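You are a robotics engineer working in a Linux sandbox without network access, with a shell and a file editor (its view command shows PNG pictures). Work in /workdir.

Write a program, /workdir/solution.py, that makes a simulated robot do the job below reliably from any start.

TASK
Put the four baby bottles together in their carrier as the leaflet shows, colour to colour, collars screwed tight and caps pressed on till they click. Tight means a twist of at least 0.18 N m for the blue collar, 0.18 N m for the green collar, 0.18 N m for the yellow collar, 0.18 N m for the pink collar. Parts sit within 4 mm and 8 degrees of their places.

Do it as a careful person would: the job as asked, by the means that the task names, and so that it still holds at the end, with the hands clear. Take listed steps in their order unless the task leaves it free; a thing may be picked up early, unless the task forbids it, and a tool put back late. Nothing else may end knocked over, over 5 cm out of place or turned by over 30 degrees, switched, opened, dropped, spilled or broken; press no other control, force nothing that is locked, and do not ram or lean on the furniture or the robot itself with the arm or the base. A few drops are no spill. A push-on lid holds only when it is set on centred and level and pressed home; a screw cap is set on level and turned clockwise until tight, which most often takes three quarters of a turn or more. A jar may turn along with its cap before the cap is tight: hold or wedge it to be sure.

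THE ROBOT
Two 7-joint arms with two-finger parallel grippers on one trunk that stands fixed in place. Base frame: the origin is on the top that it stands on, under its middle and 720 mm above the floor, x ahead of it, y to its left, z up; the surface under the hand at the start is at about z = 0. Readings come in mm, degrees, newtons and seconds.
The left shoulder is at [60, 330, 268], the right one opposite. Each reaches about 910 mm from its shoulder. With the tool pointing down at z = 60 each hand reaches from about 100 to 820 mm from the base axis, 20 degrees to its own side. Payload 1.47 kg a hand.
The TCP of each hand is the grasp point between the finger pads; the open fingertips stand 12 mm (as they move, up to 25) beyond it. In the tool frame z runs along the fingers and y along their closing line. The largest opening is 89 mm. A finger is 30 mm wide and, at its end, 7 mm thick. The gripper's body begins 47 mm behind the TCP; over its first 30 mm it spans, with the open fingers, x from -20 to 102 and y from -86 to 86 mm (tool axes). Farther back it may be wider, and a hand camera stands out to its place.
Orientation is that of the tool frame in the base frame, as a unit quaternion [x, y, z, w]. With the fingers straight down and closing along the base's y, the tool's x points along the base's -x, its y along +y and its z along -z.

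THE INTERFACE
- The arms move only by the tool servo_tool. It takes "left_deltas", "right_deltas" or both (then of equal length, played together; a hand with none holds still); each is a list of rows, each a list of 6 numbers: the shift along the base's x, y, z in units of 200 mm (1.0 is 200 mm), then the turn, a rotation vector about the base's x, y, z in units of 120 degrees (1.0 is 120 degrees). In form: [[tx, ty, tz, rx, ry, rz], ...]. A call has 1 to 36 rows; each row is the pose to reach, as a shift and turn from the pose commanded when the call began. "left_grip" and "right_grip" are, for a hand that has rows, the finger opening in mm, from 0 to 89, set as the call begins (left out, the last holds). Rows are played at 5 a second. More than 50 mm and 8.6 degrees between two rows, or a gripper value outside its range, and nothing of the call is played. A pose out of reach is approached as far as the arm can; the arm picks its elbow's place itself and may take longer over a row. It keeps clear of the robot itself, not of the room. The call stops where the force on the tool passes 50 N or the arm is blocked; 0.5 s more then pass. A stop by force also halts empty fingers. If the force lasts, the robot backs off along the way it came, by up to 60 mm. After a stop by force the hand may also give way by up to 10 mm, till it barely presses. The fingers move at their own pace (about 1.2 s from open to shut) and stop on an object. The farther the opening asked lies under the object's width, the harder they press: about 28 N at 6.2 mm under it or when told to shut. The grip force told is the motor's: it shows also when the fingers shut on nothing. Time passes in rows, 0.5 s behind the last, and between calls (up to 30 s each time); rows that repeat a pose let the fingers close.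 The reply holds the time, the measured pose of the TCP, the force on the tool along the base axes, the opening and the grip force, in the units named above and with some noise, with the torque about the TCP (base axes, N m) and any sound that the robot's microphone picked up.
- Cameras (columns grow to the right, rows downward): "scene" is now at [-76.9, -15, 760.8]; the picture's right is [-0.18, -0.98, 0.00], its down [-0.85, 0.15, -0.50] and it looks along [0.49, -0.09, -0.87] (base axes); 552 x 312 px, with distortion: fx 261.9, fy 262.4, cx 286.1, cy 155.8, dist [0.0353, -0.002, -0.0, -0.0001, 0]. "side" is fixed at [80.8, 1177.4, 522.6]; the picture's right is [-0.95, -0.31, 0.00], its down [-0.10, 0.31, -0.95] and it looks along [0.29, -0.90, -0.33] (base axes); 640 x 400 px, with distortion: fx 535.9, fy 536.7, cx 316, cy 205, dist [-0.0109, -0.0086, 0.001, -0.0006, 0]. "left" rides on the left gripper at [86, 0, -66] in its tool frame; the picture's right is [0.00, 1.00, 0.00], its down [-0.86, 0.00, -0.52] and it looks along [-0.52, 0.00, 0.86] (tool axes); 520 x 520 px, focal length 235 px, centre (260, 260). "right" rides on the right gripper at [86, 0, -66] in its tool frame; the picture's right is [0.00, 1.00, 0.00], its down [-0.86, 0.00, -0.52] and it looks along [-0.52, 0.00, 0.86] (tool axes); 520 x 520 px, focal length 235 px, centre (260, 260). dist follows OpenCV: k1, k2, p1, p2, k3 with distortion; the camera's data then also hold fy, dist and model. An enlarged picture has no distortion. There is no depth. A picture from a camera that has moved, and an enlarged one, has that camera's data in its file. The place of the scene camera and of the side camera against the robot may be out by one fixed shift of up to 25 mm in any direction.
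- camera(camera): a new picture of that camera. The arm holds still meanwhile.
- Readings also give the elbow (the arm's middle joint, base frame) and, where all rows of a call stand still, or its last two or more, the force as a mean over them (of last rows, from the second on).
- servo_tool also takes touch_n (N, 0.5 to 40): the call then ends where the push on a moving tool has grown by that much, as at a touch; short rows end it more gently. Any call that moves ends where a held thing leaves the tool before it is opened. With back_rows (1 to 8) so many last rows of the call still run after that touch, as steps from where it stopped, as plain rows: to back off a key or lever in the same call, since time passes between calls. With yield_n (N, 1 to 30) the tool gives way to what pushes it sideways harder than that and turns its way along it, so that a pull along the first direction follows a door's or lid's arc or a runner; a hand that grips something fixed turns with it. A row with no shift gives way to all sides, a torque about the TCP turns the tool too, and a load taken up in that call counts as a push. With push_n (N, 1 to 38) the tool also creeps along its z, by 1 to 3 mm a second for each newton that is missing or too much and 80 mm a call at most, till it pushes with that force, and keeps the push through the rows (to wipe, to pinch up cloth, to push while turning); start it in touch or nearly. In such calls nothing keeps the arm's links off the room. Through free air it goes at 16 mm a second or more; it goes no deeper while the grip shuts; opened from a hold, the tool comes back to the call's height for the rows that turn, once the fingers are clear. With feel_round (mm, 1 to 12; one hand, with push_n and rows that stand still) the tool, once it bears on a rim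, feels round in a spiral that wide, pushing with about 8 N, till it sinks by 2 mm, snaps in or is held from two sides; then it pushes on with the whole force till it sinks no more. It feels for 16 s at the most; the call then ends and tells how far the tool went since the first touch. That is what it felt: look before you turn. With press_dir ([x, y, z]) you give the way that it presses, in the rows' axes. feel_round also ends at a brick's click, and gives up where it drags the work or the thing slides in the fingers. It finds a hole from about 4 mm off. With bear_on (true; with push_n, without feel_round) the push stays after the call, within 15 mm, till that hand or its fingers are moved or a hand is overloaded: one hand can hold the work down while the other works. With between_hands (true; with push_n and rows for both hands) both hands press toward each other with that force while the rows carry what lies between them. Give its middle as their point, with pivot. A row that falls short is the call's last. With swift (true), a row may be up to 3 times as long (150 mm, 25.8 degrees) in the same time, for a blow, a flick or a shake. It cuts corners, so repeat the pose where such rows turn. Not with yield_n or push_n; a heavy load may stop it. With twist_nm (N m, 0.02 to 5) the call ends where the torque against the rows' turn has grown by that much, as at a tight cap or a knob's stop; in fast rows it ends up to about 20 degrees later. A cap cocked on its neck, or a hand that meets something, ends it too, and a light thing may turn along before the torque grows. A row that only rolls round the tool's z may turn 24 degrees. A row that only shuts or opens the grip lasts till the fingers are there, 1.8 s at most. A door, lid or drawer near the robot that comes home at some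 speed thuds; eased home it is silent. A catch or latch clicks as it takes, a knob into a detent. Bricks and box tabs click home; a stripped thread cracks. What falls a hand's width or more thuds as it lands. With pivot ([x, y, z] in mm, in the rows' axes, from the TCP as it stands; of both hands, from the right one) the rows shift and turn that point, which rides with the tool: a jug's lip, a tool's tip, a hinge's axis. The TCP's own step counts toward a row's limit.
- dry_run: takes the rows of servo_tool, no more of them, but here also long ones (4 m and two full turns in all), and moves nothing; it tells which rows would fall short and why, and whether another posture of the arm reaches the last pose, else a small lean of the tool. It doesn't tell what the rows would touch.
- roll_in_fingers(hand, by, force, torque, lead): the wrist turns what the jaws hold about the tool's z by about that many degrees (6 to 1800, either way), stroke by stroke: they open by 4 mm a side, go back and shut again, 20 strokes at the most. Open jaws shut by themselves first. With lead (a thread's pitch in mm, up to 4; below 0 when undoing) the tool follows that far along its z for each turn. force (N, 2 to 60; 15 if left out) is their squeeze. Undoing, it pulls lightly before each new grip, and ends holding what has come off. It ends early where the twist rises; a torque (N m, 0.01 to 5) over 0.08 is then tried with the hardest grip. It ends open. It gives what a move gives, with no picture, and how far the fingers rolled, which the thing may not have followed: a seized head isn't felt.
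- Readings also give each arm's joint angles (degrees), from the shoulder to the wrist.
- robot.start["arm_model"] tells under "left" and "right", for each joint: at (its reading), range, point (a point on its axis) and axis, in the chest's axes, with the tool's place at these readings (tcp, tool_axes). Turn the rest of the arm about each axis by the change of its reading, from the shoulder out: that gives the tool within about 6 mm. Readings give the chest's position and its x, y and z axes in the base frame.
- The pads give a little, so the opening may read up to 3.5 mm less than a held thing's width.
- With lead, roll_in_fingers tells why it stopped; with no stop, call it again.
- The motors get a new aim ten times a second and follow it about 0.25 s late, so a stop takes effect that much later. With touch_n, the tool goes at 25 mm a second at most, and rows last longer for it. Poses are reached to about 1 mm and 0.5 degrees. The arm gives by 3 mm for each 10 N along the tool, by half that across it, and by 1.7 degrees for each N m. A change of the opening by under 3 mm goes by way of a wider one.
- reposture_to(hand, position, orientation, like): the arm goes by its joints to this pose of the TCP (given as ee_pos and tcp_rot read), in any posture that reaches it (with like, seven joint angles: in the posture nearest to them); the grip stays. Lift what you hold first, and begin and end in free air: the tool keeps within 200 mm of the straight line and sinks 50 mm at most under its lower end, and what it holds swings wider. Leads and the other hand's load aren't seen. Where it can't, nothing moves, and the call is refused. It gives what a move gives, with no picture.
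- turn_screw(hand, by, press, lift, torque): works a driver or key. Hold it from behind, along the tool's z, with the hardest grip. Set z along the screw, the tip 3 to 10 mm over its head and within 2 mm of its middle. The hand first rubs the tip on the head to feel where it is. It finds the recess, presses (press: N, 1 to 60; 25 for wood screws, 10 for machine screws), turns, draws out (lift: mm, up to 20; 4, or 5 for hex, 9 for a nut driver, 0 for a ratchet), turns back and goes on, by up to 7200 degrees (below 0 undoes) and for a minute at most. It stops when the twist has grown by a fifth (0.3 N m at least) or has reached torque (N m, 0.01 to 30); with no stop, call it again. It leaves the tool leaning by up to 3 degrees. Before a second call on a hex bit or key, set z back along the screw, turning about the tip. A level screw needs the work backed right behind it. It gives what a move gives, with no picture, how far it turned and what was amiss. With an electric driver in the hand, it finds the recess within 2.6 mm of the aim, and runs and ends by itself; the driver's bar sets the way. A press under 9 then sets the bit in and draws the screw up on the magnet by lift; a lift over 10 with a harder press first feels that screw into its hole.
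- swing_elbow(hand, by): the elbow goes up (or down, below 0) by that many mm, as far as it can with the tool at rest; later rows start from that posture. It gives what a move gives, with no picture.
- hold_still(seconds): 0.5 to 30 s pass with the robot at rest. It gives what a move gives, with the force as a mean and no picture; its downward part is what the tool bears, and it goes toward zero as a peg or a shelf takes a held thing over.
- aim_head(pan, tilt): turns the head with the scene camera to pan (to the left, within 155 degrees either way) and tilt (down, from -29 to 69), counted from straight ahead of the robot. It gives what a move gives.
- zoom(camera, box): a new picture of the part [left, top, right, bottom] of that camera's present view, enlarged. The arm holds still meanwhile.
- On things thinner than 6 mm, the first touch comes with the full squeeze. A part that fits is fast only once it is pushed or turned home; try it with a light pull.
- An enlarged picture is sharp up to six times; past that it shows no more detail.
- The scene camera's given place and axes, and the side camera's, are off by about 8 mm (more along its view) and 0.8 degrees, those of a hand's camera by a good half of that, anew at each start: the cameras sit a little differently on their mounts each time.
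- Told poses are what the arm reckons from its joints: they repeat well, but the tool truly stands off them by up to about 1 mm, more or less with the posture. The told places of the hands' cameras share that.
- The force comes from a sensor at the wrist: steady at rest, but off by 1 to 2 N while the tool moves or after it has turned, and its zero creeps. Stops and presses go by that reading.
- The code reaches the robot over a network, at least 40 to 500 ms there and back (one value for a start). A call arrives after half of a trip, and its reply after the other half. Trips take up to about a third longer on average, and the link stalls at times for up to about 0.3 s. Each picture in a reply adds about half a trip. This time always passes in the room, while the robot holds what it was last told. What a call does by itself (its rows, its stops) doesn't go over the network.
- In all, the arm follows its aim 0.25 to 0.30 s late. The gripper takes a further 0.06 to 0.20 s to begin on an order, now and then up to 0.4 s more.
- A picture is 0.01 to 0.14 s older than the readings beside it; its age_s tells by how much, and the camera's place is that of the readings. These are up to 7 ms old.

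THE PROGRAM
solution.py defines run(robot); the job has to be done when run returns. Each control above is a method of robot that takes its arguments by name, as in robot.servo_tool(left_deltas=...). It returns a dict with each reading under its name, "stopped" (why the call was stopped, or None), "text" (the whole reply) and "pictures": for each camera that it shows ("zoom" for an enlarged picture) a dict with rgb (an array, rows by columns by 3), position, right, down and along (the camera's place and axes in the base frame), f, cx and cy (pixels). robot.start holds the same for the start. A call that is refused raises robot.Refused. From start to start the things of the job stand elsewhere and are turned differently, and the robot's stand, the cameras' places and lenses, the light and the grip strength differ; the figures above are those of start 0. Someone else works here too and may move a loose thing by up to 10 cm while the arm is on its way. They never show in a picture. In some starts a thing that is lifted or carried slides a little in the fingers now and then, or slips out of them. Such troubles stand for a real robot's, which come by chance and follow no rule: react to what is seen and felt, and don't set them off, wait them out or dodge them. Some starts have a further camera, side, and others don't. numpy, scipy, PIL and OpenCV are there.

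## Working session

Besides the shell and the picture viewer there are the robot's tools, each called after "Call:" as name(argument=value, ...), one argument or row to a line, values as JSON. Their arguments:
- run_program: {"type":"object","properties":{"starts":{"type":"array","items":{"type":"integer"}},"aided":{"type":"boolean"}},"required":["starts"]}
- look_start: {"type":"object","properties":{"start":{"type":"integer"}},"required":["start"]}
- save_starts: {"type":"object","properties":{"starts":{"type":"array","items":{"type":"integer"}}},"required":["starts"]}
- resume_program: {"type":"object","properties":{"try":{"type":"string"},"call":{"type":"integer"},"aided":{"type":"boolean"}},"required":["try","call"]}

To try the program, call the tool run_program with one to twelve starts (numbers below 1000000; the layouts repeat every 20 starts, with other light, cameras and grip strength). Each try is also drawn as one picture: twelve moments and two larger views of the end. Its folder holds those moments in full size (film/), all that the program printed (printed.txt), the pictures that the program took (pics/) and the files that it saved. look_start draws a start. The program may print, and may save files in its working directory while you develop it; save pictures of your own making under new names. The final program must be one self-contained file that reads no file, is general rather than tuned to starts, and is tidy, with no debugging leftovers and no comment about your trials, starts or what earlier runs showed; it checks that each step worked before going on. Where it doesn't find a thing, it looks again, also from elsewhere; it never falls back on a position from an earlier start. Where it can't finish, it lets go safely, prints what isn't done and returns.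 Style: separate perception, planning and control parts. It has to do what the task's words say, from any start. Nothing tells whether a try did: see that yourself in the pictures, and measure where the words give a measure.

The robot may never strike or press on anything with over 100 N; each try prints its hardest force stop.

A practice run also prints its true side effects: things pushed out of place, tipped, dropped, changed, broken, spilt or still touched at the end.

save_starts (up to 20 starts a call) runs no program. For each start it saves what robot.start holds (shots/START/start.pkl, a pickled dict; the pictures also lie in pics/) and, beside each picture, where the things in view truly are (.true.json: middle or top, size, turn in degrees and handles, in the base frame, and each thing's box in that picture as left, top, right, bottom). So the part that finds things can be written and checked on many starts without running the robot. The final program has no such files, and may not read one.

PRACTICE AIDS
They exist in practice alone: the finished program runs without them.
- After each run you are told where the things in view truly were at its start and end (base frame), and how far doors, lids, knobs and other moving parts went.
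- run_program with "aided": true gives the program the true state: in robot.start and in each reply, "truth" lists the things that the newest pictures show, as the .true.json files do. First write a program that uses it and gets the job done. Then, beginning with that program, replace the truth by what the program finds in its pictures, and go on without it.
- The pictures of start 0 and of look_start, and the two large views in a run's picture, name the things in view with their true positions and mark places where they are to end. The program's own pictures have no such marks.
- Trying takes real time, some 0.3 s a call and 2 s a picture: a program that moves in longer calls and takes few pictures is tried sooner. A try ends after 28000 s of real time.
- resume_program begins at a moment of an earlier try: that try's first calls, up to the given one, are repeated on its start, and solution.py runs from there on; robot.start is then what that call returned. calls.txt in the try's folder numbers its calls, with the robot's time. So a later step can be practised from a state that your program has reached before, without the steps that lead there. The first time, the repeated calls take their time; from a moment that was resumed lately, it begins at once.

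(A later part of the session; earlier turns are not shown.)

```bash
cd /workdir && cat src/e_plan.py
```

```text
# ======================================================================================
# Planning
# ======================================================================================


class Chain:
    """One arm's kinematics, for many postures at once."""
    READY = np.array([0.0, 0.0, 0.0, 110.0, 0.0, 70.0, 0.0])

    def __init__(self, model, chest):
        self.at = np.radians(model["at"])
        self.low, self.high = np.radians(np.add(model["range"], [6, -6])).T
        self.pivots, self.axes = np.add(model["point"], chest), unit(model["axis"])
        self.tool = Pose(np.add(model["tcp"], chest), Rotation.from_matrix(np.transpose(model["tool_axes"])).as_matrix())
        self.base = self.pivots[0] * [1, 1, 0]
        self.side = np.sign(self.base[1])

    def forward(self, joints):
        """The tool's places and rotations, and each joint's pivot and axis."""
        rotation, shift = np.tile(np.eye(3), (len(joints), 1, 1)), 0.0
        pivots, axes = [], []
        for pivot, axis, turn in zip(self.pivots, self.axes, (joints - self.at).T):
            pivots.append(rotation @ pivot + shift)
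            axes.append(rotation @ axis)
            rotation = rotation @ Rotation.from_rotvec(np.outer(turn, axis)).as_matrix()
            shift = pivots[-1] - rotation @ pivot
        return rotation @ self.tool.position + shift, rotation @ self.tool.rotation, np.stack(pivots, 1), np.stack(axes, 1)

    def usual(self, pose):
        """A posture near the one in which the arm usually takes that pose."""
        azimuth = bearing(pose.backed(150).position - self.base)
        roll = (pose.attitude[0] - azimuth) % 360 - 180
        return self.READY + self.side * np.array([-azimuth, 0, 0, 0, 0, 0, roll])

    def solve(self, poses):
        """Joint angles for the poses, and which of the poses they reach."""
        places, rotations = map(np.array, zip(*poses))
        joints = np.radians([self.usual(pose) for pose in poses])
        for _ in range(30):
            place, rotation, pivots, axes = self.forward(joints)
            miss = np.c_[(places - place) / 300, Rotation.from_matrix(rotations @ rotation.mT).as_rotvec()]
            levers = np.concatenate([np.cross(axes, place[:, None] - pivots) / 300, axes], 2)
            for _ in range(2):
                step = (levers @ np.linalg.solve(levers.mT @ levers + 1e-3 * np.eye(6), miss[..., None]))[..., 0]
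                levers[((joints <= self.low) & (step < 0)) | ((joints >= self.high) & (step > 0))] = 0
            joints = np.clip(joints + step / np.maximum(np.abs(step).max(1, keepdims=True) / 0.4, 1), self.low, self.high)
        forearms = np.linspace(pivots[:, 3], pivots[:, 5], 8)
        clear = Trunk.post_distance(forearms).min(0) > 70
        return np.degrees(joints), clear & (np.linalg.norm(miss, axis=1) * 300 < 1.0)


@cache
def hand_cloud(opening):
    """Points (x, y, z, room wanted round it) on the outside of the hand and the wrist, in the tool frame."""
    cloud = [(0.0, 0.0, z, 62.0) for z in range(-170, -300, -40)]
    for low, high in gripper_boxes(opening):
        spacing, room = (8, 1.5) if high[2] > -40 else (14, 6.0)
        grid = np.array(list(product(*(np.linspace(a, b, int((b - a) / spacing) + 2) for a, b in zip(low, high)))))
        cloud += [(*point, room) for point in grid[box_distance(grid, low, high) > -1e-6]]
    return np.array(cloud)


def placed(cloud, poses):
    return np.array([cloud[:, :3] @ rotation.T + position for position, rotation in poses])


def clearances(cloud, poses, bodies, ample=20.0):
    """For each pose and each body, the room left between the body and a cloud that rides on the tool."""
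    points = placed(cloud, poses)
    wanted = np.broadcast_to(cloud[:, 3], points.shape[:2])
    room = np.empty((len(poses), len(bodies)))
    for k, body in enumerate(bodies):
        offset = points - body.middle
        near = np.einsum("ijk,ijk->ij", offset, offset) < (body.size + ample + wanted) ** 2
        gaps = np.full(near.shape, ample)
        gaps[near] = body.distance(points[near]) - wanted[near]
        room[:, k] = gaps.min(1)
    return room


@dataclass
class Grip:
    """A part as it sits in the tool frame, the width the fingers close to, and how awkward that is."""
    held: Part
    width: float
    effort: float = 0.0

    @staticmethod
    def on(part, lean, height, offset, bite, effort):
        """The fingers pinch the part at that height, offset along their width and bite behind their tips."""
        axis = about([0, 1, 0], -lean) @ -UP
        width = 2 * part.shape.radius_at(height + np.linspace(-bite, 2, 8)).max()
        pinch = np.array([offset, 0.0, finger_reach(width) - bite])
        return Grip(replace(part, origin=pinch - height * axis, axis=axis), width, effort)

    def near(self, part, rotation):
        """The tool pose that holds the part so, turned as little as may be from that rotation."""
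        rotation = swing(rotation @ self.held.axis, part.axis) @ rotation
        return Pose(part.origin - rotation @ self.held.origin, rotation)

    def fall(self, goal):
        """How far over a standing goal the part must be let go for the hand to stay off the table."""
        cloud = hand_cloud(round(self.width))
        overhang = ((self.held.origin - cloud[:, :3]) @ self.held.axis + cloud[:, 3]).max() - goal.origin[2]
        return min(overhang + 0.5, 12.0) if goal.tilt < 1 and overhang > 0 else 0.0

    def pads(self, opening):
        """Points in the tool frame that the fingertips sweep as they shut."""
        across = np.linspace(self.width - 2, opening + 2, 3) / 2
        return np.array(list(product((-12, -4, 4, 12), [*across, *-across], finger_reach(self.width) - np.arange(0, 21, 7))))

    def poses(self, part):
        """The tool poses, all round the part's axis, that hold it so."""
        first = self.near(part, Pose.facing(part.origin, bearing(part.axis)).rotation if part.tilt < 170 else np.eye(3))
        return [self.near(part, about(part.axis, turn) @ first.rotation) for turn in range(0, 360, 15)]


def upright_grips(part):
    """Grips from over the part's top that leave its foot free."""
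    lowest = {"bottle": 95.5, "teat": 11.3, "collar": 2.5, "cap": 11.0}[part.kind]
    for lean in (0, 10, -10, 20, -20, 28, -28):
        offset, (cos, sin, _) = -7 * np.clip(lean / 20, -1, 1), np.abs(heading(lean))
        yield Grip.on(part, lean, lowest + (15 - abs(offset)) * sin + 5 * cos, offset, 5, abs(lean) / 10)


def side_grips(part, leans):
    """Grips at so many degrees to the part's axis, for turning it over."""
    heights = {"bottle": (50, 66), "teat": (8.5,), "collar": (7,), "cap": (15,)}[part.kind]
    for (rank, lean), height, offset, bite in product(enumerate(leans), heights, (0, -8, 8), (10, 5)):
        yield Grip.on(part, lean, height, offset, bite, 0.5 * rank + abs(offset) / 8 + (10 - bite) / 5)


class Stance(NamedTuple):
    """A pose at which to take or leave a part, and how wide to open there."""
    cost: float
    pose: Pose
    opening: float


class Transfer(NamedTuple):
    hand: str
    part: Part
    grip: Grip
    pick: Stance
    goal: Part


STAND_OFF = 65.0
PINCH, FOLD = 36, 90.0
LEAD_IN = {"bottle": 42.0, "teat": 30.0, "collar": 58.0, "cap": 52.0}


class GripPlanner:
    """Chooses hands, grips and poses that keep clear of what is on the table."""

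    def __init__(self, table, chains):
        self.table, self.chains = table, chains
        self.shunned = []

    def shun(self, hand, pose):
        """Remember that a pose did not work."""
        self.shunned.append((hand, pose))

    def next_transfer(self, part, seat):
        """The transfer that seats the part, else one that brings it nearer to that, else None."""
        def near(body, room):
            gaps = {other: body.distance(other.surface()).min() for other in self.table.loose if other is not part}
            return sorted((other for other, gap in gaps.items() if gap < room), key=gaps.get)

        attempts = in_turn(*map(self._clearings, near(seat, 3)), [(part, upright_grips(part), [seat])],
                           *map(self._clearings, [part, *near(part, 70)]))
        return next(filter(None, (self.transfer(*attempt) for attempt in attempts)), None)

    def _clearings(self, part):
        """Grips and goals for taking the part to another, free place: upright if possible, else on its side."""
        spots = self.free_spots(part)
        standing = [replace(part, origin=spot, axis=UP) for spot in spots]
        yield part, upright_grips(part), standing
        yield part, side_grips(part, (55, 62, 45)), standing
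        if part.tilt > 25:
            yield part, side_grips(part, (90, 110, 135, -135, 145, -145)), [self._laid(part, spot) for spot in spots]

    @staticmethod
    def _laid(part, spot):
        """The part on its side at spot, with its top toward the nearer arm."""
        axis = unit(np.r_[Trunk.COLUMNS[int(spot[1] < 0)], 0] - spot)
        return replace(part, origin=spot + part.shape.radius * UP - part.shape.height / 2 * axis, axis=axis)

    def free_spots(self, part, count=10):
        """Bare places with room round them, handy for the arms and not far from the part."""
        spots = self.table.ground.bare_places(35)
        bodies = self.table.things(part) + self.table.fixtures("left")
        room = np.min([body.distance(spots + 10 * UP) for body in bodies], axis=0)
        reach = np.linalg.norm(spots[:, None, :2] - Trunk.COLUMNS, axis=2)
        cost = (np.abs(reach.min(1) - 470) + 2 * np.maximum(reach.max(1) - 680, 0) * (part.tilt < 25)
                + 0.4 * np.linalg.norm(spots - part.middle, axis=1) + 3 * np.maximum(90 - room, 0))
        chosen = [part.middle]
        for k in np.argsort(cost):
            if room[k] > 50 and len(chosen) <= count and all(np.linalg.norm(spots[k] - c) > 70 for c in chosen):
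                chosen.append(spots[k])
        return chosen[1:]

    def transfer(self, part, grips, goals):
        """The best way to bring the part to one of the goals with one of the grips, or None."""
        best, least = None, np.inf
        options = [(grip.effort + np.linalg.norm(part.middle - chain.base) / 300, hand, grip)
                   for grip in grips for hand, chain in self.chains.items()]
        for effort, hand, grip in sorted(options, key=lambda option: option[0]):
            pick = effort + 0.5 < least and self.stance(hand, grip, part, part)
            for rank, goal in enumerate(goals if pick else []):
                fall = grip.fall(goal)
                cost, goal = effort + pick.cost + 0.3 * rank + fall / 4, goal.raised(fall) if fall else goal
                drop = cost + 0.5 < least and self.stance(hand, grip, goal, part)
                if drop and cost + drop.cost < least:
                    best, least = Transfer(hand, part, grip, pick, goal), cost + drop.cost
        return best

    def stance(self, hand, grip, part, *gone):
        """The best pose round the part's axis for that grip, with a way in and a way out, or None."""
        chain, things, fixtures = self.chains[hand], self.table.things(*gone), self.table.fixtures(hand)
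        poses = [pose for pose in grip.poses(part) if self._tenable(chain, pose, grip.width)]
        if not poses:
            return None
        ways = [pose.backed(STAND_OFF) for pose in poses] + [pose.raised(LEAD_IN[part.kind]) for pose in poses]
        joints, reached = chain.solve(poses + ways)
        strain = np.where(reached, self._strain(joints), np.inf).reshape(3, -1).max(0)
        strain += [self._doubt(hand, pose) + self._sight_cost(pose.backed(STAND_OFF), part, things) for pose in poses]
        stances = []
        for spare, effort in ((14, 0.0), (7, 2.0)):
            opening = round(grip.width + spare)
            open_ways = clearances(hand_cloud(opening), ways, things + fixtures).min(1).reshape(2, -1).min(0) > 2
            open_ways &= ~self.table.ground.towel.covers(placed(grip.pads(opening), poses)).any(1)
            costs = np.where(open_ways, strain + effort + self._crowding(poses, opening, part, things + fixtures), np.inf)
            stances += [Stance(cost, pose, opening) for cost, pose in zip(costs, poses) if cost < np.inf]
            if costs.min() < 2:
                break
        return min(stances, key=lambda stance: stance.cost, default=None)

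    def _turns(self, hand, places, opening, bodies):
        """Poses, clockwise from one to the next, that point down at the first place, and the cost of each.

        The cost is infinite unless the hand, turned so, can be at all the places."""
        chain = self.chains[hand]
        yaws = bearing(places[0] - chain.base) + np.arange(315, 30, -15)
        poses = [Pose.facing(place, yaw) for place in places for yaw in yaws]
        joints, reached = chain.solve(poses)
        clear = clearances(hand_cloud(opening), poses, bodies + self.table.fixtures(hand)).min(1) > 2
        costs = np.where(reached & clear, self._strain(joints), np.inf).reshape(len(places), -1).max(0)
        return poses[:len(yaws)], costs

    def stroke(self, part, tcp, opening):
        """The hand, the first pose and the angle of the longest clockwise turn that can be made straight over the part."""
        beside = [t for t in self.table.things() if np.linalg.norm((t.middle - part.middle)[:2]) > 20]
        strokes = []
        for hand in HANDS:
            poses, costs = self._turns(hand, [tcp, tcp + 40 * UP], opening, beside)
            for run in (list(run) for free, run in groupby(range(len(poses)), lambda k: costs[k] < np.inf) if free):
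                cost = -len(run) / 4 + costs[run].min() + self._doubt(hand, poses[run[0]]) + (hand == "left")
                strokes.append((cost, hand, poses[run[0]], 15.0 * (len(run) - 1)))
        return min(strokes, key=lambda stroke: stroke[0])[1:] if strokes else None

    def fold(self, place, shift):
        """The hand, and a pose near place, with which the towel can be pinched, lifted and carried by shift; or None."""
        towel = self.table.ground.towel
        spots = towel.cells[towel.depths > 10]
        for spot in spots[np.argsort(np.linalg.norm(spots - place, axis=1))[:600:5]]:
            tcp = spot + finger_reach(PINCH) * UP
            for hand in HANDS:
                poses, costs = self._turns(hand, [tcp, tcp + FOLD * UP, tcp + shift + FOLD / 2 * UP], PINCH, self.table.things())
                cost, pose = min(((cost + self._doubt(hand, pose), pose) for cost, pose in zip(costs, poses)), key=lambda c: c[0])
                if cost < 10:
                    return hand, pose
        return None

    @staticmethod
    def _tenable(chain, pose, width):
        """Whether the hand stays over the table, leans no more than it can, and is near enough to its arm."""
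        cloud = hand_cloud(round(width))
        return (angle_between(pose.rotation[:, 2], -UP) < 66 and (placed(cloud, [pose])[0, :, 2] - cloud[:, 3]).min() > 0
                and np.linalg.norm(pose.backed(247).position - chain.pivots[1]) < 730)

    @staticmethod
    def _strain(joints):
        """The cost of each posture's nearness to the arm's limits."""
        swivel, elbow, wrist = np.abs(joints[:, [2, 3, 6]]).T
        return wrist / 400 + np.maximum([swivel - 25, 40 - elbow, 2 * (elbow - 168), wrist - 140], 0).sum(0) / 8

    def _doubt(self, hand, pose):
        tried = sum(who == hand and (pose.apart(failed) < (40, 25)).all() for who, failed in self.shunned)
        return 12.0 * tried + (angle_between(pose.rotation[:, 2], -UP) / 50) ** 2

    @staticmethod
    def _sight_cost(hover, part, things):
        """How much the things beside the part hide of it and of what it stands on."""
        line = np.linspace(part.middle * [1, 1, 0] + 10 * UP, part.middle, 6)
        eye = hover.position + hover.rotation @ [86, 0, -66]
        beside = [t for t in things if isinstance(t, Part) and 30 < np.linalg.norm((t.middle - part.middle)[:2]) < 130]
        return 3.0 * blocked(line, eye, beside).mean()

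    def _crowding(self, poses, opening, part, bodies):
        """The cost of the open hand's nearness to the bodies at each pose; infinite where it would touch them."""
        cloud = hand_cloud(opening)
        room = clearances(cloud, poses, bodies)
        points = placed(cloud, poses)
        sunk = np.maximum(self.table.ground.height(points) - points[..., 2], 0).max(1)
        cost = (np.maximum(10 - room, 0) ** 2).sum(1) / 20 + sunk / 4
        return np.where((room.min(1) > 0) & (clearances(cloud, poses[:1], [part]) > -1).all(), cost, np.inf)


class RoutePlanner:
    """Finds ways for a hand, and what it holds, round its arm's column and over the things on the table."""
    CRUISE = 200.0

    def __init__(self, table, chains):
        self.table, self.chains = table, chains
        self.random = np.random.default_rng(0)

    def routes(self, hand, start, joints, goal, opening, held):
        """Lists of poses that lead from start to goal clear of everything, the plainest first."""
        chain, cloud = self.chains[hand], hand_cloud(round(opening))
        if held:
            cloud = np.r_[cloud, np.pad(held.surface(), ((0, 0), (0, 1)), constant_values=3.0)]
        floor = 0.0 if held or (start.apart(goal) < (60, 20)).all() else self.CRUISE
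        first, last = self._polar(chain, start, joints), self._polar(chain, goal, chain.usual(goal))
        for vias in self._detours(first, last):
            sweep = self._sweep(chain, [first, *vias, last])
            lifts = self._lifts(hand, sweep, cloud, floor)
            if lifts is not None:
                route = [pose.raised(lift) for pose, lift in zip(sweep, lifts)]
                if chain.solve(route[1:])[1].all():
                    yield route + [goal]

    @staticmethod
    def _polar(chain, pose, joints):
        """The pose as azimuth, radius and height about the arm's column, yaw against the azimuth, roll and pitch."""
        offset, (yaw, roll, pitch) = pose.position - chain.base, pose.attitude
        azimuth, wrist = bearing(offset), 180 + chain.side * joints[6]
        return np.array([azimuth, np.hypot(*offset[:2]), offset[2], wrist + (yaw - azimuth - wrist + 180) % 360 - 180, roll, pitch])

    def _detours(self, first, last):
        """Sets of poses to pass through: a straight line, then arcs, then ones drawn at random."""
        thirds = np.linspace(first, last, 4)[1:3]
        least = min(first[1], last[1], 260)
        sag = 0.9 * thirds[:, 1].mean() * (1 - np.cos(np.radians(first[0] - last[0]) / 2))
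        for inward in (sag, sag + 60, sag + 140, 0, -80):
            yield [np.r_[via[0], max(via[1] - inward, least), via[2:]] for via in thirds]
        for _ in range(150):
            ends = [first + self.random.uniform(0, 0.6) * (last - first), last + self.random.uniform(0, 0.6) * (first - last)]
            yield [np.r_[end[0], self.random.uniform(least, max(end[1], 330)), end[2:] + self.random.normal(0, [20, 35, 3, 3])]
                   for end in ends]

    @staticmethod
    def _sweep(chain, knots):
        steps = [knots[0]]
        for a, b in zip(knots, knots[1:]):
            length = np.linalg.norm([np.radians(b[0] - a[0]) * max(a[1], b[1]), *(b - a)[1:3]])
            steps += list(np.linspace(a, b, 2 + int(max(length / 28, np.abs(b - a)[3:].max() / 12)))[1:])
        return [Pose.facing(chain.base + radius * heading(azimuth) + height * UP, azimuth + yaw, roll, pitch)
                for azimuth, radius, height, yaw, roll, pitch in steps]

    def _lifts(self, hand, poses, cloud, floor):
        """How far to raise each pose so that the way rises once and falls once; None where that does not help."""
        things, fixtures = self.table.things(), self.table.fixtures(hand)
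        if clearances(cloud, [pose.raised(150) for pose in poses[1:]], fixtures[:1]).min() < -1:
            return None
        points = placed(cloud, poses)
        ground = self.table.ground.height(points) if self.table.ground else 0.0
        lifts = np.maximum((ground + 20 + cloud[:, 3] - points[..., 2]).max(1), [floor - p.position[2] for p in poses]).clip(0)
        wanted = np.r_[[12.0] * len(things), np.minimum(clearances(cloud, poses[:1], fixtures)[0] - 1, 0)]
        unsure = np.arange(len(poses))
        for _ in range(15):
            unsure = unsure[(clearances(cloud, [poses[k].raised(lifts[k]) for k in unsure], things + fixtures) < wanted).any(1)]
            if not len(unsure):
                rising, falling = np.maximum.accumulate(lifts), np.maximum.accumulate(lifts[::-1])[::-1]
                return ndimage.maximum_filter1d(np.minimum(rising, falling), 3)
            lifts[unsure] += 15
        return None
```

```bash
cd /workdir && cat src/a_models.py
```

```text
"""Assemble four baby bottles in their carrier: bottles, teats, collars, caps.

Sections: models of the things, perception, planning, control, the job.
Lengths are in mm, angles in degrees, places in the robot's base frame.
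"""
from collections import Counter
from contextlib import suppress
from dataclasses import dataclass, field, replace
from functools import cache, cached_property
from itertools import chain as in_turn, groupby, islice, product
from typing import NamedTuple

import cv2
import numpy as np
from scipy import ndimage
from scipy.linalg import block_diag
from scipy.spatial.transform import Rotation

# ======================================================================================
# Models of the things
# ======================================================================================

UP = np.array([0.0, 0.0, 1.0])
HANDS = ("left", "right")
KINDS = ("bottle", "teat", "collar", "cap")
COLOURS = ("blue", "green", "yellow", "pink")
PAINTS = COLOURS + ("amber",)
GLASS, HOLE, UNPAINTED = len(PAINTS), len(PAINTS) + 1, -1


def unit(v):
    v = np.asarray(v, float)
    return v / np.maximum(np.linalg.norm(v, axis=-1, keepdims=True), 1e-9)


def angle_between(a, b):
    return float(np.degrees(np.arccos(np.clip(unit(a) @ unit(b), -1, 1))))


def about(axis, degrees):
    """Rotation matrix for a turn about an axis."""
    return Rotation.from_rotvec(unit(axis) * np.radians(degrees)).as_matrix()


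def swing(a, b):
    """The smallest rotation that takes direction a to direction b."""
    axis = np.cross(a, b)
    if np.linalg.norm(axis) < 1e-6:
        axis = np.cross(a, np.eye(3)[np.argmin(np.abs(a))])
    return about(axis, angle_between(a, b))


def heading(degrees):
    return np.array([np.cos(np.radians(degrees)), np.sin(np.radians(degrees)), 0.0])


def bearing(direction):
    return float(np.degrees(np.arctan2(direction[1], direction[0])))


def box_distance(points, low, high):
    """Signed distance from points to an axis-aligned box."""
    out = np.maximum(np.asarray(low) - points, points - np.asarray(high))
    return np.linalg.norm(np.maximum(out, 0), axis=-1) + np.minimum(out.max(-1), 0)


class Pose(NamedTuple):
    """Where the tool is and how it is turned."""
    position: np.ndarray
    rotation: np.ndarray

    DOWN = np.diag([-1.0, 1.0, -1.0])

    @staticmethod
    def facing(position, yaw, roll=0.0, pitch=0.0):
        """The tool pointing down, then leant, then turned about the vertical."""
        lean = Rotation.from_rotvec([roll, pitch, 0], degrees=True).as_matrix()
        return Pose(np.array(position, float), about(UP, yaw) @ lean @ Pose.DOWN)

    @property
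    def attitude(self):
        """The yaw, roll and pitch that facing takes."""
        upright = self.rotation @ self.DOWN
        turn = swing(upright[:, 2], UP) @ upright
        roll, pitch, _ = Rotation.from_matrix(turn.T @ upright).as_rotvec(degrees=True)
        return np.array([bearing(turn[:, 0]), roll, pitch])

    def raised(self, height):
        return Pose(self.position + height * UP, self.rotation)

    def backed(self, distance):
        return Pose(self.position - distance * self.rotation[:, 2], self.rotation)

    def apart(self, other):
        """The distance and the angle to another pose."""
        turn = Rotation.from_matrix(other.rotation @ self.rotation.T).magnitude()
        return np.array([np.linalg.norm(other.position - self.position), np.degrees(turn)])

    def toward(self, other, share):
        turn = Rotation.from_matrix(other.rotation @ self.rotation.T) ** share
        return Pose(self.position + share * (other.position - self.position), turn.as_matrix() @ self.rotation)

    def to_tool(self, body):
        return body.moved(self.rotation.T, -self.position @ self.rotation)

    def to_base(self, body):
        return body.moved(self.rotation, self.position)


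@dataclass
class Edges:
    """Points on the edges that a camera should see of a body.

    inward leads from each point onto the painted side, where paint names one."""
    points: np.ndarray
    tangents: np.ndarray
    inward: np.ndarray
    paint: np.ndarray

    def __getitem__(self, keep):
        return Edges(self.points[keep], self.tangents[keep], self.inward[keep], self.paint[keep])

    def moved(self, frame, origin):
        return Edges(self.points @ frame.T + origin, self.tangents @ frame.T, self.inward @ frame.T, self.paint)

    @staticmethod
    def join(pieces):
        return Edges(*(np.concatenate([getattr(p, name) for p in pieces])
                       for name in ("points", "tangents", "inward", "paint")))

    @staticmethod
    def line(start, end, spacing, inward=UP, paint=UNPAINTED):
        run = np.subtract(end, start)
        count = max(2, int(np.linalg.norm(run) / spacing))
        return Edges(start + np.outer((np.arange(count) + 0.5) / count, run), np.tile(unit(run), (count, 1)),
                     np.tile(inward, (count, 1)), np.full(count, paint))

    @staticmethod
    def polygon(corners, spacing, paint):
        return Edges.join([Edges.line(a, b, spacing, unit(corners.mean(0) - (a + b) / 2), paint)
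                           for a, b in zip(corners, np.roll(corners, -1, 0))])

    @staticmethod
    def circle(radius, height, spacing):
        count = max(8, int(2 * np.pi * radius / spacing))
        turn = (np.arange(count) + 0.5) * 2 * np.pi / count
        out = np.stack([np.cos(turn), np.sin(turn), np.zeros(count)], 1)
        return Edges(radius * out + height * UP, np.cross(UP, out), -out, np.full(count, UNPAINTED))


class Shape:
    """A body of revolution, given by (radius, height) pairs from its foot to its top."""

    def __init__(self, profile, painted=None, top_bore=0.0, foot_bore=0.0, bare=UNPAINTED):
        self.profile = np.array([(foot_bore, 0.0), *profile, (top_bore, profile[-1][1])], float)
        self.radius, self.height = self.profile.max(0)
        self.painted = painted or (0.0, self.height)
        self.steps = np.diff(self.profile, axis=0)
        self.normals = unit(self.steps[:, ::-1] * [1, -1])
        middles = self.profile[:-1, 1] + self.steps[:, 1] / 2
        self.coloured = (middles >= self.painted[0]) & (middles <= self.painted[1])
        self.heights = self.profile[1:-1, 1] + 1e-4 * np.arange(len(profile))
        self.bare = bare
        self.sight_steps = np.geomspace(1.5, self.height + self.radius, 16)

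    def radius_at(self, z):
        return np.interp(z, self.heights, self.profile[1:-1, 0])

    def contains(self, points, span=None, skin=0.5):
        low, high = span or (0.0, self.height)
        z = points[..., 2]
        inside = np.hypot(points[..., 0], points[..., 1]) < self.radius_at(z) - skin
        return inside & (z > low + skin) & (z < high - skin)

    def distance(self, points):
        """Signed distance from points, in the shape's frame, to its solid."""
        flat = np.stack([np.hypot(points[:, 0], points[:, 1]), points[:, 2]], -1)
        starts = self.profile[:-1].copy()
        steps = self.steps.copy()
        starts[0, 0], steps[0, 0], steps[-1, 0] = 0.0, self.profile[1, 0], -self.profile[-2, 0]
        offset = flat[:, None] - starts
        along = np.clip((offset * steps).sum(-1) / (steps * steps).sum(-1), 0, 1)
        gap = np.linalg.norm(offset - along[..., None] * steps, axis=-1).min(1)
        return np.where(self.contains(points, skin=0.0), -gap, gap)

    def surface(self, around=12, spacing=10.0):
        """Points spread over the outside."""
        z = np.union1d(self.heights, np.arange(0, self.height, spacing))
        ring = np.array([heading(a) for a in np.arange(around) * 360 / around])
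        return (self.radius_at(z)[:, None, None] * ring + z[:, None, None] * UP).reshape(-1, 3)

    def edges(self, eye, paint, spacing):
        """Outlines and creases as seen from eye, in the shape's frame."""
        edges = Edges.join([self._circles(eye, paint, spacing), self._flanks(eye, paint, spacing)])
        sight = unit(eye - edges.points)[:, None] * self.sight_steps[:, None]
        hidden = self.contains(edges.points[:, None] + sight).any(1)
        backed = self.contains(edges.points[:, None] - sight, self.painted).any(1)
        if self.coloured.all():
            hole = np.abs(np.hypot(*edges.points[:, :2].T)[:, None] - self.profile[[0, -1], 0]).min(1) < 0.01
            edges.paint = np.select([hole, backed], [HOLE, UNPAINTED], edges.paint)
        else:
            rim = np.abs(edges.points[:, 2, None] - self.painted).min(1) < 0.01
            end_on = abs(unit(eye - self.height / 2 * UP)[2]) > 0.97
            edges.paint = np.where((backed & ~rim) | (end_on & (edges.paint == paint)), UNPAINTED, edges.paint)
        return edges[~hidden]

    @cache
    def _rings(self, spacing):
        """Points round every corner of the profile, with the faces below and above each."""
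        rings = [(j, Edges.circle(r, z, spacing)) for j, (r, z) in enumerate(self.profile) if r > 0]
        corner = np.concatenate([np.full(len(ring.points), j) for j, ring in rings])
        return Edges.join([ring for _, ring in rings]), np.clip([corner - 1, corner], 0, len(self.steps) - 1)

    def _circles(self, eye, paint, spacing):
        rings, faces = self._rings(spacing)
        out, sight = -rings.inward, unit(eye - rings.points)
        normals = self.normals[faces]
        lit = normals[..., 0] * (out * sight).sum(1) + normals[..., 1] * sight[:, 2] > 0.03
        (ar, az), (br, bz) = normals.transpose(0, 2, 1)
        coloured = self.coloured[faces]
        free = faces[0] == faces[1]
        sharp = free | (ar * br + az * bz < 0.88) | (coloured[0] != coloured[1])
        outline = (lit[0] != lit[1]) & (ar * bz - az * br > 0)
        shown = lit & ~(free & [faces[0] == 0, faces[0] != 0])
        tinted = shown & coloured
        from_below = np.where(tinted.any(0), tinted[0], shown[0])
        step = unit(np.where(from_below[:, None], -self.steps[faces[0]], self.steps[faces[1]]))
        paints = np.select([tinted[0] != tinted[1], outline], [paint, self.bare], UNPAINTED)
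        return Edges(rings.points, rings.tangents, step[:, :1] * out + step[:, 1:] * UP,
                     paints)[(lit.all(0) & sharp) | outline]

    @cache
    def _meridian(self, spacing):
        """Points along the profile and the face that each lies on."""
        counts = np.round(np.linalg.norm(self.steps, axis=1) / spacing).astype(int)
        faces = np.repeat(np.arange(len(counts)), counts)
        along = np.concatenate([(np.arange(n) + 0.5) / max(n, 1) for n in counts])
        return self.profile[faces] + along[:, None] * self.steps[faces], faces

    def _flanks(self, eye, paint, spacing):
        places, faces = self._meridian(spacing)
        graze = ((places - [0, eye[2]]) * self.normals[faces]).sum(1)
        span = self.normals[faces, 0] * np.hypot(eye[0], eye[1])
        keep = np.tile(np.nonzero(np.abs(graze) < span)[0], 2)
        places, faces = places[keep], faces[keep]
        turn = np.arctan2(eye[1], eye[0]) + np.repeat([-1, 1], len(keep) // 2) * np.arccos(graze[keep] / span[keep])
        out = np.stack([np.cos(turn), np.sin(turn), 0 * turn], 1)
        points, tangents, inward = (flat[:, :1] * out + flat[:, 1:] * UP
                                    for flat in (places, unit(self.steps[faces]), -self.normals[faces]))
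        return Edges(points, tangents, inward, np.where(self.coloured[faces], paint, self.bare))


#SHAPES


@dataclass(eq=False)
class Part:
    """A bottle, teat, collar or cap: where the middle of its foot is and where its axis points."""
    kind: str
    colour: str
    origin: np.ndarray
    axis: np.ndarray = field(default_factory=UP.copy)

    @property
    def name(self):
        return "teat" if self.kind == "teat" else f"{self.colour} {self.kind}"

    @property
    def shape(self):
        return SHAPES[self.kind]

    @cached_property
    def frame(self):
        return swing(UP, self.axis)

    @property
    def middle(self):
        return self.at(self.shape.height / 2)

    @property
    def size(self):
        return np.hypot(self.shape.radius, self.shape.height / 2)

    @property
    def tilt(self):
        return angle_between(self.axis, UP)

    @property
    def lowest(self):
        r, z = self.shape.profile.T
        return self.origin[2] + (z * self.axis[2] - r * np.hypot(*self.axis[:2])).min()

    def at(self, height):
        return self.origin + height * self.axis

    def moved(self, rotation, shift):
        return replace(self, origin=rotation @ self.origin + shift, axis=rotation @ self.axis)

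    def upright(self):
        return replace(self, origin=self.middle - self.shape.height / 2 * UP, axis=UP)

    def pointing(self, axis):
        """The part with another axis, and its paint in the same place."""
        height = np.mean(self.shape.painted)
        return replace(self, origin=self.at(height) - height * axis, axis=axis)

    def raised(self, height):
        return replace(self, origin=self.origin + height * UP)

    def above_table(self):
        return self.raised(max(-self.lowest, 0.0))

    def sits_at(self, seat):
        """Whether the part is where that one is, as nearly as a picture can tell."""
        offset = self.middle - seat.middle
        return np.hypot(*offset[:2]) < 3.5 and abs(offset[2]) < 3.5 and self.tilt < 6

    def surface(self):
        return self.shape.surface() @ self.frame.T + self.origin

    def contains(self, points):
        return self.shape.contains((points - self.origin) @ self.frame)

    def distance(self, points):
        return self.shape.distance((points - self.origin) @ self.frame)

    def edges(self, eye, spacing):
        frame = self.frame
        return self.shape.edges((eye - self.origin) @ frame, PAINTS.index(self.colour), spacing).moved(frame, self.origin)


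@dataclass(eq=False)
class Carrier:
    """The plate with its row of wells; its x runs along the row, its y toward the labels."""
    origin: np.ndarray
    frame: np.ndarray
    colours: tuple

    FLOOR = 8.0
    PITCH = 80.0
    PLATE = np.array([[-165.0, -42.0, 0.0], [165.0, 48.0, 8.0]])
    LABEL = np.array([[-21.8, 34.1, 8.1], [21.8, 34.1, 8.1], [21.8, 44.8, 8.1], [-21.8, 44.8, 8.1]])
    BORE = (26.4, 20.0)
    size = 175.0

    @property
    def middle(self):
        return self.origin + self.FLOOR * UP

    def _slot(self, colour):
        return np.array([(self.colours.index(colour) - 1.5) * self.PITCH, 0.0, self.FLOOR])

    def well(self, colour):
        """The middle of that well's floor."""
        return self.origin + self.frame @ self._slot(colour)

    def moved(self, rotation, shift):
        return replace(self, origin=rotation @ self.origin + shift, frame=rotation @ self.frame)

    def _from_nearest_well(self, points):
        local = (points - self.origin) @ self.frame - self.FLOOR * UP
        local[..., 0] -= (np.clip(np.round(local[..., 0] / self.PITCH + 1.5), 0, 3) - 1.5) * self.PITCH
        return local

    def contains(self, points):
        return WELL.contains(self._from_nearest_well(points))

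    def distance(self, points):
        plate = box_distance((points - self.origin) @ self.frame, *self.PLATE)
        return np.minimum(plate, WELL.distance(self._from_nearest_well(points)))

    def edges(self, eye, spacing):
        local = (eye - self.origin) @ self.frame
        pieces = []
        for colour in self.colours:
            slot, paint = self._slot(colour), PAINTS.index(colour)
            ring = WELL.edges(local - slot, paint, spacing)
            pieces.append(ring[ring.paint != UNPAINTED].moved(np.eye(3), slot))
            pieces.append(Edges.polygon(self.LABEL + [slot[0], 0, 0], spacing, paint))
        edges = Edges.join(pieces).moved(self.frame, self.origin)
        bores = [Edges.circle(*self.BORE, spacing).moved(self.frame, self.well(colour)) for colour in self.colours]
        return Edges.join([edges[~blocked(edges.points, eye, [self])], *bores])


@dataclass(eq=False)
class Leaflet:
    """The leaflet on its stand, with the wall and the window behind it.

    origin is the middle of its foot; x leads to the wall."""
    origin: np.ndarray
    frame: np.ndarray

    HALF_WIDTH = 210.0
    size = np.inf
    SLOPE = np.array([np.sin(np.radians(28)), 0.0, np.cos(np.radians(28))])
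    BOXES = (((190, -2e3, -1e3), (2e3, 2e3, 2e3)), ((160, -2e3, 0), (2e3, -230, 2e3)), ((112, -2e3, 0), (2e3, -230, 40)))

    @property
    def middle(self):
        return self.origin

    def moved(self, rotation, shift):
        return replace(self, origin=rotation @ self.origin + shift, frame=rotation @ self.frame)

    def distance(self, points):
        local = (points - self.origin) @ self.frame
        block = box_distance(local, (0, -self.HALF_WIDTH, -50), (400, self.HALF_WIDTH, 280))
        board = np.maximum(block, local @ np.cross(self.SLOPE, [0, 1, 0]))
        return np.min([board] + [box_distance(local, *box) for box in self.BOXES], axis=0)

    def edges(self, eye, spacing):
        corners = np.outer([-1, 1], [0, self.HALF_WIDTH, 0])
        lines = [Edges.line(*corners, 2 * spacing)] + [Edges.line(c, c + 250 * self.SLOPE, 2 * spacing) for c in corners]
        return Edges.join(lines).moved(self.frame, self.origin)


@dataclass
class Trunk:
    """What one hand must avoid of the robot: the head's post, both arms' columns, the other arm's shoulder."""
    hand: str

    COLUMNS = np.array([[60.0, 330.0], [60.0, -330.0]])
    middle, size = np.zeros(3), np.inf

    @staticmethod
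    def post_distance(points):
        return np.minimum(box_distance(points, (-110, -45, -50), (65, 45, 135)),
                          box_distance(points, (-140, -22, -50), (25, 22, 900)))

    def distance(self, points):
        columns = np.linalg.norm(points[:, None, :2] - self.COLUMNS, axis=2)
        shoulder = np.maximum(columns[:, 1 - HANDS.index(self.hand)] - 135, 170 - points[:, 2])
        return np.min([self.post_distance(points), columns.min(1) - 62, shoulder], axis=0)


@dataclass
class Table:
    """What is known to be on the table."""
    carrier: Carrier = None
    leaflet: Leaflet = None
    ground: "Ground" = None
    loose: list = field(default_factory=list)
    stacks: dict = field(default_factory=lambda: {colour: [] for colour in COLOURS})
    done: set = field(default_factory=set)

    SEATS = {"bottle": 0.0, "teat": 103.0, "collar": 104.0, "cap": 111.5}
    HOME = {"bottle": 0.0, "teat": 103.0, "collar": 97.5, "cap": 110.0}

    @staticmethod
    def sort(kind, colour):
        """The kind and the paint of the part that a bottle of that colour takes."""
        return kind, "amber" if kind == "teat" else colour

    def parts(self):
        return self.loose + [part for stack in self.stacks.values() for part in stack]

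    def things(self, *but):
        return [thing for thing in [self.carrier] + self.parts() if thing and thing not in but]

    def fixtures(self, hand):
        return [Trunk(hand)] + ([self.leaflet] if self.leaflet else [])

    def missing(self):
        """The sorts of the parts whose places are not known."""
        sorts = [self.sort(kind, colour) for kind in KINDS for colour in COLOURS]
        for part in self.parts():
            sorts.remove((part.kind, part.colour))
        return sorts

    def seat(self, kind, colour):
        """The part as it stands when it has just been set in its place."""
        stack = self.stacks[colour]
        foot = stack[0].origin if stack else self.carrier.well(colour)
        return Part(*self.sort(kind, colour), foot + self.SEATS[kind] * UP)

    def settle(self, kind, colour):
        """Note that the part is right home."""
        stack = self.stacks[colour]
        stack[-1] = replace(stack[-1], origin=stack[0].origin + self.HOME[kind] * UP)
        self.done.add((kind, colour))

    def unseat(self, colour):
        """Note that the top part of that stack is no longer there."""
        self.done.discard((self.stacks[colour].pop().kind, colour))

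    def move_carrier(self, carrier):
        """Take over a new place of the carrier, with all that stands in it."""
        rotation = carrier.frame @ self.carrier.frame.T
        shift = carrier.origin - rotation @ self.carrier.origin
        self.stacks = {colour: [part.moved(rotation, shift) for part in stack] for colour, stack in self.stacks.items()}
        self.carrier = carrier


def blocked(points, eye, bodies):
    """Which of the points the bodies hide from eye."""
    hidden = np.zeros(len(points), bool)
    sight, reach = unit(eye - points), np.linalg.norm(eye - points, axis=1)
    for body in bodies:
        nearest = ((body.middle - points) * sight).sum(1)
        passing = np.linalg.norm(points + nearest[:, None] * sight - body.middle, axis=1)
        ask = (passing < body.size) & (nearest > -body.size) & ~hidden
        if ask.any():
            start = np.maximum(nearest[ask] - body.size, 2.0)
            along = np.minimum(start[:, None] + np.linspace(0, min(2 * body.size, 130), 28), reach[ask, None])
            hidden[ask] = body.contains(points[ask, None] + along[..., None] * sight[ask, None]).any(1)
    return hidden


def finger_reach(opening):
    """How far the fingertips stand beyond the TCP: they swing forward as they close."""
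    return 12 + np.sqrt(55 ** 2 - (35.465 - (88.9 - opening) / 2) ** 2) - 42.04


def gripper_boxes(opening):
    """The hand as boxes (low corner, high corner) in the tool frame."""
    pad, tip = opening / 2, finger_reach(opening)
    elbow = 66 + 0.23 * opening
    finger = [((-15, pad, tip - 10), (15, pad + 7, tip)),
              ((-15, pad, tip - 38), (15, pad + 13.5, tip - 10)),
              ((-17, pad + 2, tip - 56), (17, pad + 21, tip - 38)),
              ((-19, 15, tip - 66), (19, (pad + 21 + elbow) / 2, tip - 52)),
              ((-19, 15, tip - 96), (19, elbow, tip - 66))]
    mirrored = [((lo[0], -hi[1], lo[2]), (hi[0], -lo[1], hi[2])) for lo, hi in finger]
    body = [((-22, -50, -75), (22, 50, -47)), ((-37, -50, -150), (37, 50, -75)),
            ((-56, -30, -122), (-37, 30, -83)), ((37, -24, -135), (108, 24, -62))]
    return np.array(finger + mirrored + body, float)
```

```bash
cd /workdir && cat src/f_control.py; cat exp/e8.py; cat sm lg pv
```

```text
# ======================================================================================
# Control
# ======================================================================================


class Mishap(Exception):
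    """A step did not go as planned."""


class Arm:
    """One arm with its gripper and its camera."""
    GIVE = 0.3

    def __init__(self, robot, hand, readings):
        self.robot, self.hand, self.readings = robot, hand, readings
        self.lens = Lens(robot.start["pictures"][hand], self.pose)
        self.grip = None
        self.clicked = False
        self.slack = np.zeros(3)

    def _reading(self, name):
        return np.array(self.readings[f"{self.hand}_{name}"], float)

    @property
    def pose(self):
        return Pose(self._reading("ee_pos"), Rotation.from_quat(self._reading("tcp_rot")).as_matrix())

    @property
    def joints(self):
        return self._reading("joint angles")

    @property
    def opening(self):
        return float(self._reading("gripper_width"))

    @property
    def force(self):
        return self._reading("contact_force")

    @property
    def twist(self):
        return float(self._reading("moment")[2])

    @property
    def holding(self):
        """Whether the fingers are as far apart as the part that they took is wide."""
        return self.grip is not None and -5 < self.opening - self.grip.width < 4

    def _call(self, control, **arguments):
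        try:
            reply = getattr(self.robot, control)(**arguments)
        except self.robot.Refused as refusal:
            raise Mishap(f"{control} was refused: {refusal}") from None
        self.readings.update(reply)
        self.clicked |= any(line.startswith("heard") and ("snap" in line or "click" in line) for line in reply["text"].splitlines())
        return reply

    def view(self, picture):
        return View(picture, self.lens, self.pose.position, self.opening)

    def look(self):
        return self.view(self._call("camera", camera=self.hand)["pictures"][self.hand])

    def zoom(self, points):
        return self.view(self._call("zoom", camera=self.hand, box=self.lens.frame(self.pose, points))["pictures"]["zoom"])

    def _rows(self, poses):
        """Shifts and turns, in mm and degrees, from where the tool is to each pose."""
        here, rows, last = self.pose, [], np.zeros(3)
        for position, rotation in poses:
            turn = Rotation.from_matrix(rotation @ here.rotation.T).as_rotvec(degrees=True)
            last = min(turn, turn - 360 * unit(turn), key=lambda option: np.linalg.norm(option - last))
            rows.append(np.r_[position - here.position, last])
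        return np.array(rows)

    def _deltas(self, rows):
        return {f"{self.hand}_deltas": (np.asarray(rows) / np.repeat([200, 120], 3)).tolist()}

    def _play(self, rows, opening=None, **options):
        if opening is not None:
            options[f"{self.hand}_grip"] = float(opening)
        reply = self._call("servo_tool", **self._deltas(rows), **options)
        self.slack *= not reply["stopped"]
        return reply

    def _steps(self, poses, stride):
        """Poses along the way through the given ones, a row's length apart."""
        corners = [self.pose, *poses]
        marks = np.r_[0, np.cumsum([(a.apart(b) / (stride, 8.0)).max() + 1e-6 for a, b in zip(corners, corners[1:])])]
        along = np.interp(np.linspace(0, marks[-1], int(marks[-1]) + 2)[1:], marks, np.arange(len(marks)))
        legs = np.minimum(along.astype(int), len(poses) - 1)
        return [corners[leg].toward(corners[leg + 1], share) for leg, share in zip(legs, along - legs)]

    def can_follow(self, poses):
        chosen = [poses[k] for k in np.unique(np.linspace(0, len(poses) - 1, 36).round().astype(int))]
        try:
            return "fall short" not in self.robot.dry_run(**self._deltas(self._rows(chosen)))["text"]
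        except self.robot.Refused:
            return False

    def check_grip(self):
        if self.grip and not self.holding:
            raise Mishap(f"the {self.grip.held.name} is not in the fingers, which stand at {self.opening:.0f} mm")

    def follow(self, poses, opening=None):
        """Go through the poses in free air."""
        while poses:
            poses = self._steps(poses, 24.0 if self.grip else 36.0)
            rows = self._rows(poses[:35])
            sharp = np.linalg.norm(np.diff(rows[:, 3:], axis=0), axis=1) > 8.5
            count = 1 + sharp.argmax() if sharp.any() else len(rows)
            stopped = self._play([*rows[:count], rows[count - 1]], opening)["stopped"]
            self.check_grip()
            if stopped or (self.pose.apart(poses[count - 1]) > (12, 6)).any():
                raise Mishap(f"the {self.hand} hand did not get through: {stopped or 'out of reach'}")
            poses, opening = poses[count:], None

    def feel(self, goal, force, stride=8.0):
        """Go straight to goal, but stop at a touch of that force."""
        rows = self._rows(self._steps([goal], max(stride, self.pose.apart(goal)[0] / 30)))
        self._play([*rows, rows[-1]], touch_n=force)
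        self.check_grip()

    def set_opening(self, opening):
        self._play(np.zeros((1, 6)), opening)

    def pinch(self):
        """Shut the fingers while their tips press lightly on what is under them."""
        self._play(np.zeros((8, 6)), 0, push_n=7)

    def take_posture(self, joints):
        """Go over to the posture nearest to those joint angles, with the tool where it is."""
        self._call("reposture_to", hand=self.hand, position=self._reading("ee_pos").tolist(),
                   orientation=self._reading("tcp_rot").tolist(), like=list(map(float, joints)))
        self.check_grip()

    def bear_down(self, centre, push):
        """Push down over centre, and make up for the arm's giving way sideways under that force."""
        self._play(np.zeros((3, 6)), push_n=min(push, 20))
        shift = (centre - self.pose.position + self.GIVE * self.force) * [1, 1, 0] * max(push / 20, 1)
        self.slack = shift.copy()
        self._play([np.r_[shift * share, 0, 0, 0] for share in (0.4, 0.7, 1, 1)], push_n=push)

    def turn(self, degrees, pace=20.0, **options):
        """Roll the tool clockwise, as seen from behind it; gives the angle made and whether the call was stopped."""
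        before, count = self.pose.rotation, int(abs(degrees) / pace) + 1
        rows = [np.r_[0, 0, 0, before[:, 2] * degrees * k / count] for k in range(1, count + 1)]
        wrist = self.joints[6]
        stopped = self._play([*rows, rows[-1]], **options)["stopped"]
        made = Rotation.from_matrix(before.T @ self.pose.rotation).as_rotvec(degrees=True)[2]
        rough = (self.joints[6] - wrist) * (1 if self.hand == "right" else -1)
        return rough + (made - rough + 180) % 360 - 180, stopped

    def rise(self, height):
        """Go up from the pose last commanded, which after bearing down lies under and beside the tool."""
        self._play([np.r_[height * share * UP - self.slack, 0, 0, 0] for share in (0.7, 1, 1)])
        self.slack = np.zeros(3)
def assemble(table, fitter):
    home = table.ground.towel.middle
    _save(fitter)
    for k in range(2):
        towel = table.ground.towel
        near = min(table.loose, key=lambda p: towel.gap(p.middle))
        _L("NEAR", _P(near), towel.gap(near.middle), table.missing())
        if table.missing():
            worth = np.linalg.norm(towel.cells - home, axis=1) - 0.6 * np.linalg.norm(towel.cells - table.carrier.middle, axis=1)
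            place = towel.cells[worth.argmax()]
        elif towel.gap(near.middle) < 35: place = near.middle * [1, 1, 0]
        else: break
        try: fitter.fold_towel(place, 70 * unit(home - place))
        except Mishap: break
        _L("SHIFT", table.ground.towel.middle - home)
#!/bin/bash
# sm RUN [from] [to]: plans and mishaps of a try
awk -v lo=${2:-0} -v hi=${3:-99999} '{n=substr($1,2)+0} n>=lo && n<=hi' /workdir/runs/$1/log.txt | grep "next_transfer\|MISHAP\|survey\|REFUSED\|TOPPLE\|thud\|search ->\|refind\|Error\|passed its limit" | sed 's/ q \[[^]]*\]//; s/next_transfer -> //; s/  */ /g' | cut -c1-${4:-170} | head -70
#!/usr/bin/env python
# lg RUN FROM TO [width]: a slice of a try's log
import sys,re
run,lo,hi=sys.argv[1],int(sys.argv[2]),int(sys.argv[3]); w=int(sys.argv[4]) if len(sys.argv)>4 else 190; n=0;c=0
for l in open(f'/workdir/runs/{run}/log.txt'):
    m=re.match(r'#(\d+) ',l); n=int(m[1]) if m else n
    if lo<=n<=hi and not re.match(r'#\d+ \[\d+\]   (zoom|camera)',l) and c<110:
        l=re.sub(r' q \[[^]]*\]','',l.rstrip()); l=re.sub(r'\s+',' ',l).replace("'",""); print(l[:w]); c+=1
#!/usr/bin/env python
# pv RUN call...: the pictures taken at (or first after) those calls -> view/a.png
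import sys,re,glob,os
sys.path.insert(0,'/workdir'); import tools, numpy as np
from PIL import Image
ims=[];lab=[];run=None
for a in sys.argv[1:]:
    if '_start' in a:
        run=f'/workdir/runs/{a}'
        P=[(int(m[1]),int(m[2])) for l in open(run+'/log.txt') if (m:=re.match(r'#(\d+) \[\d+\]   (?:zoom|camera) (\d+)',l))]
        have=sorted((int(os.path.basename(f).split('_')[0]),f) for f in glob.glob(run+'/pics/*.png')); have=[h for h in have if h[0]>0]; continue
    n,k=next(p for p in P if p[0]>=int(a)); ims.append(np.array(Image.open(have[k-1][1]).convert('RGB'))); lab.append(f'{run[-2:]} #{n}')
tools.montage(ims,min(4,len(ims)) if len(ims)!=6 else 3,'/workdir/view/a.png',0.7 if len(ims)>3 and len(ims)!=6 else 0.9,lab)
```

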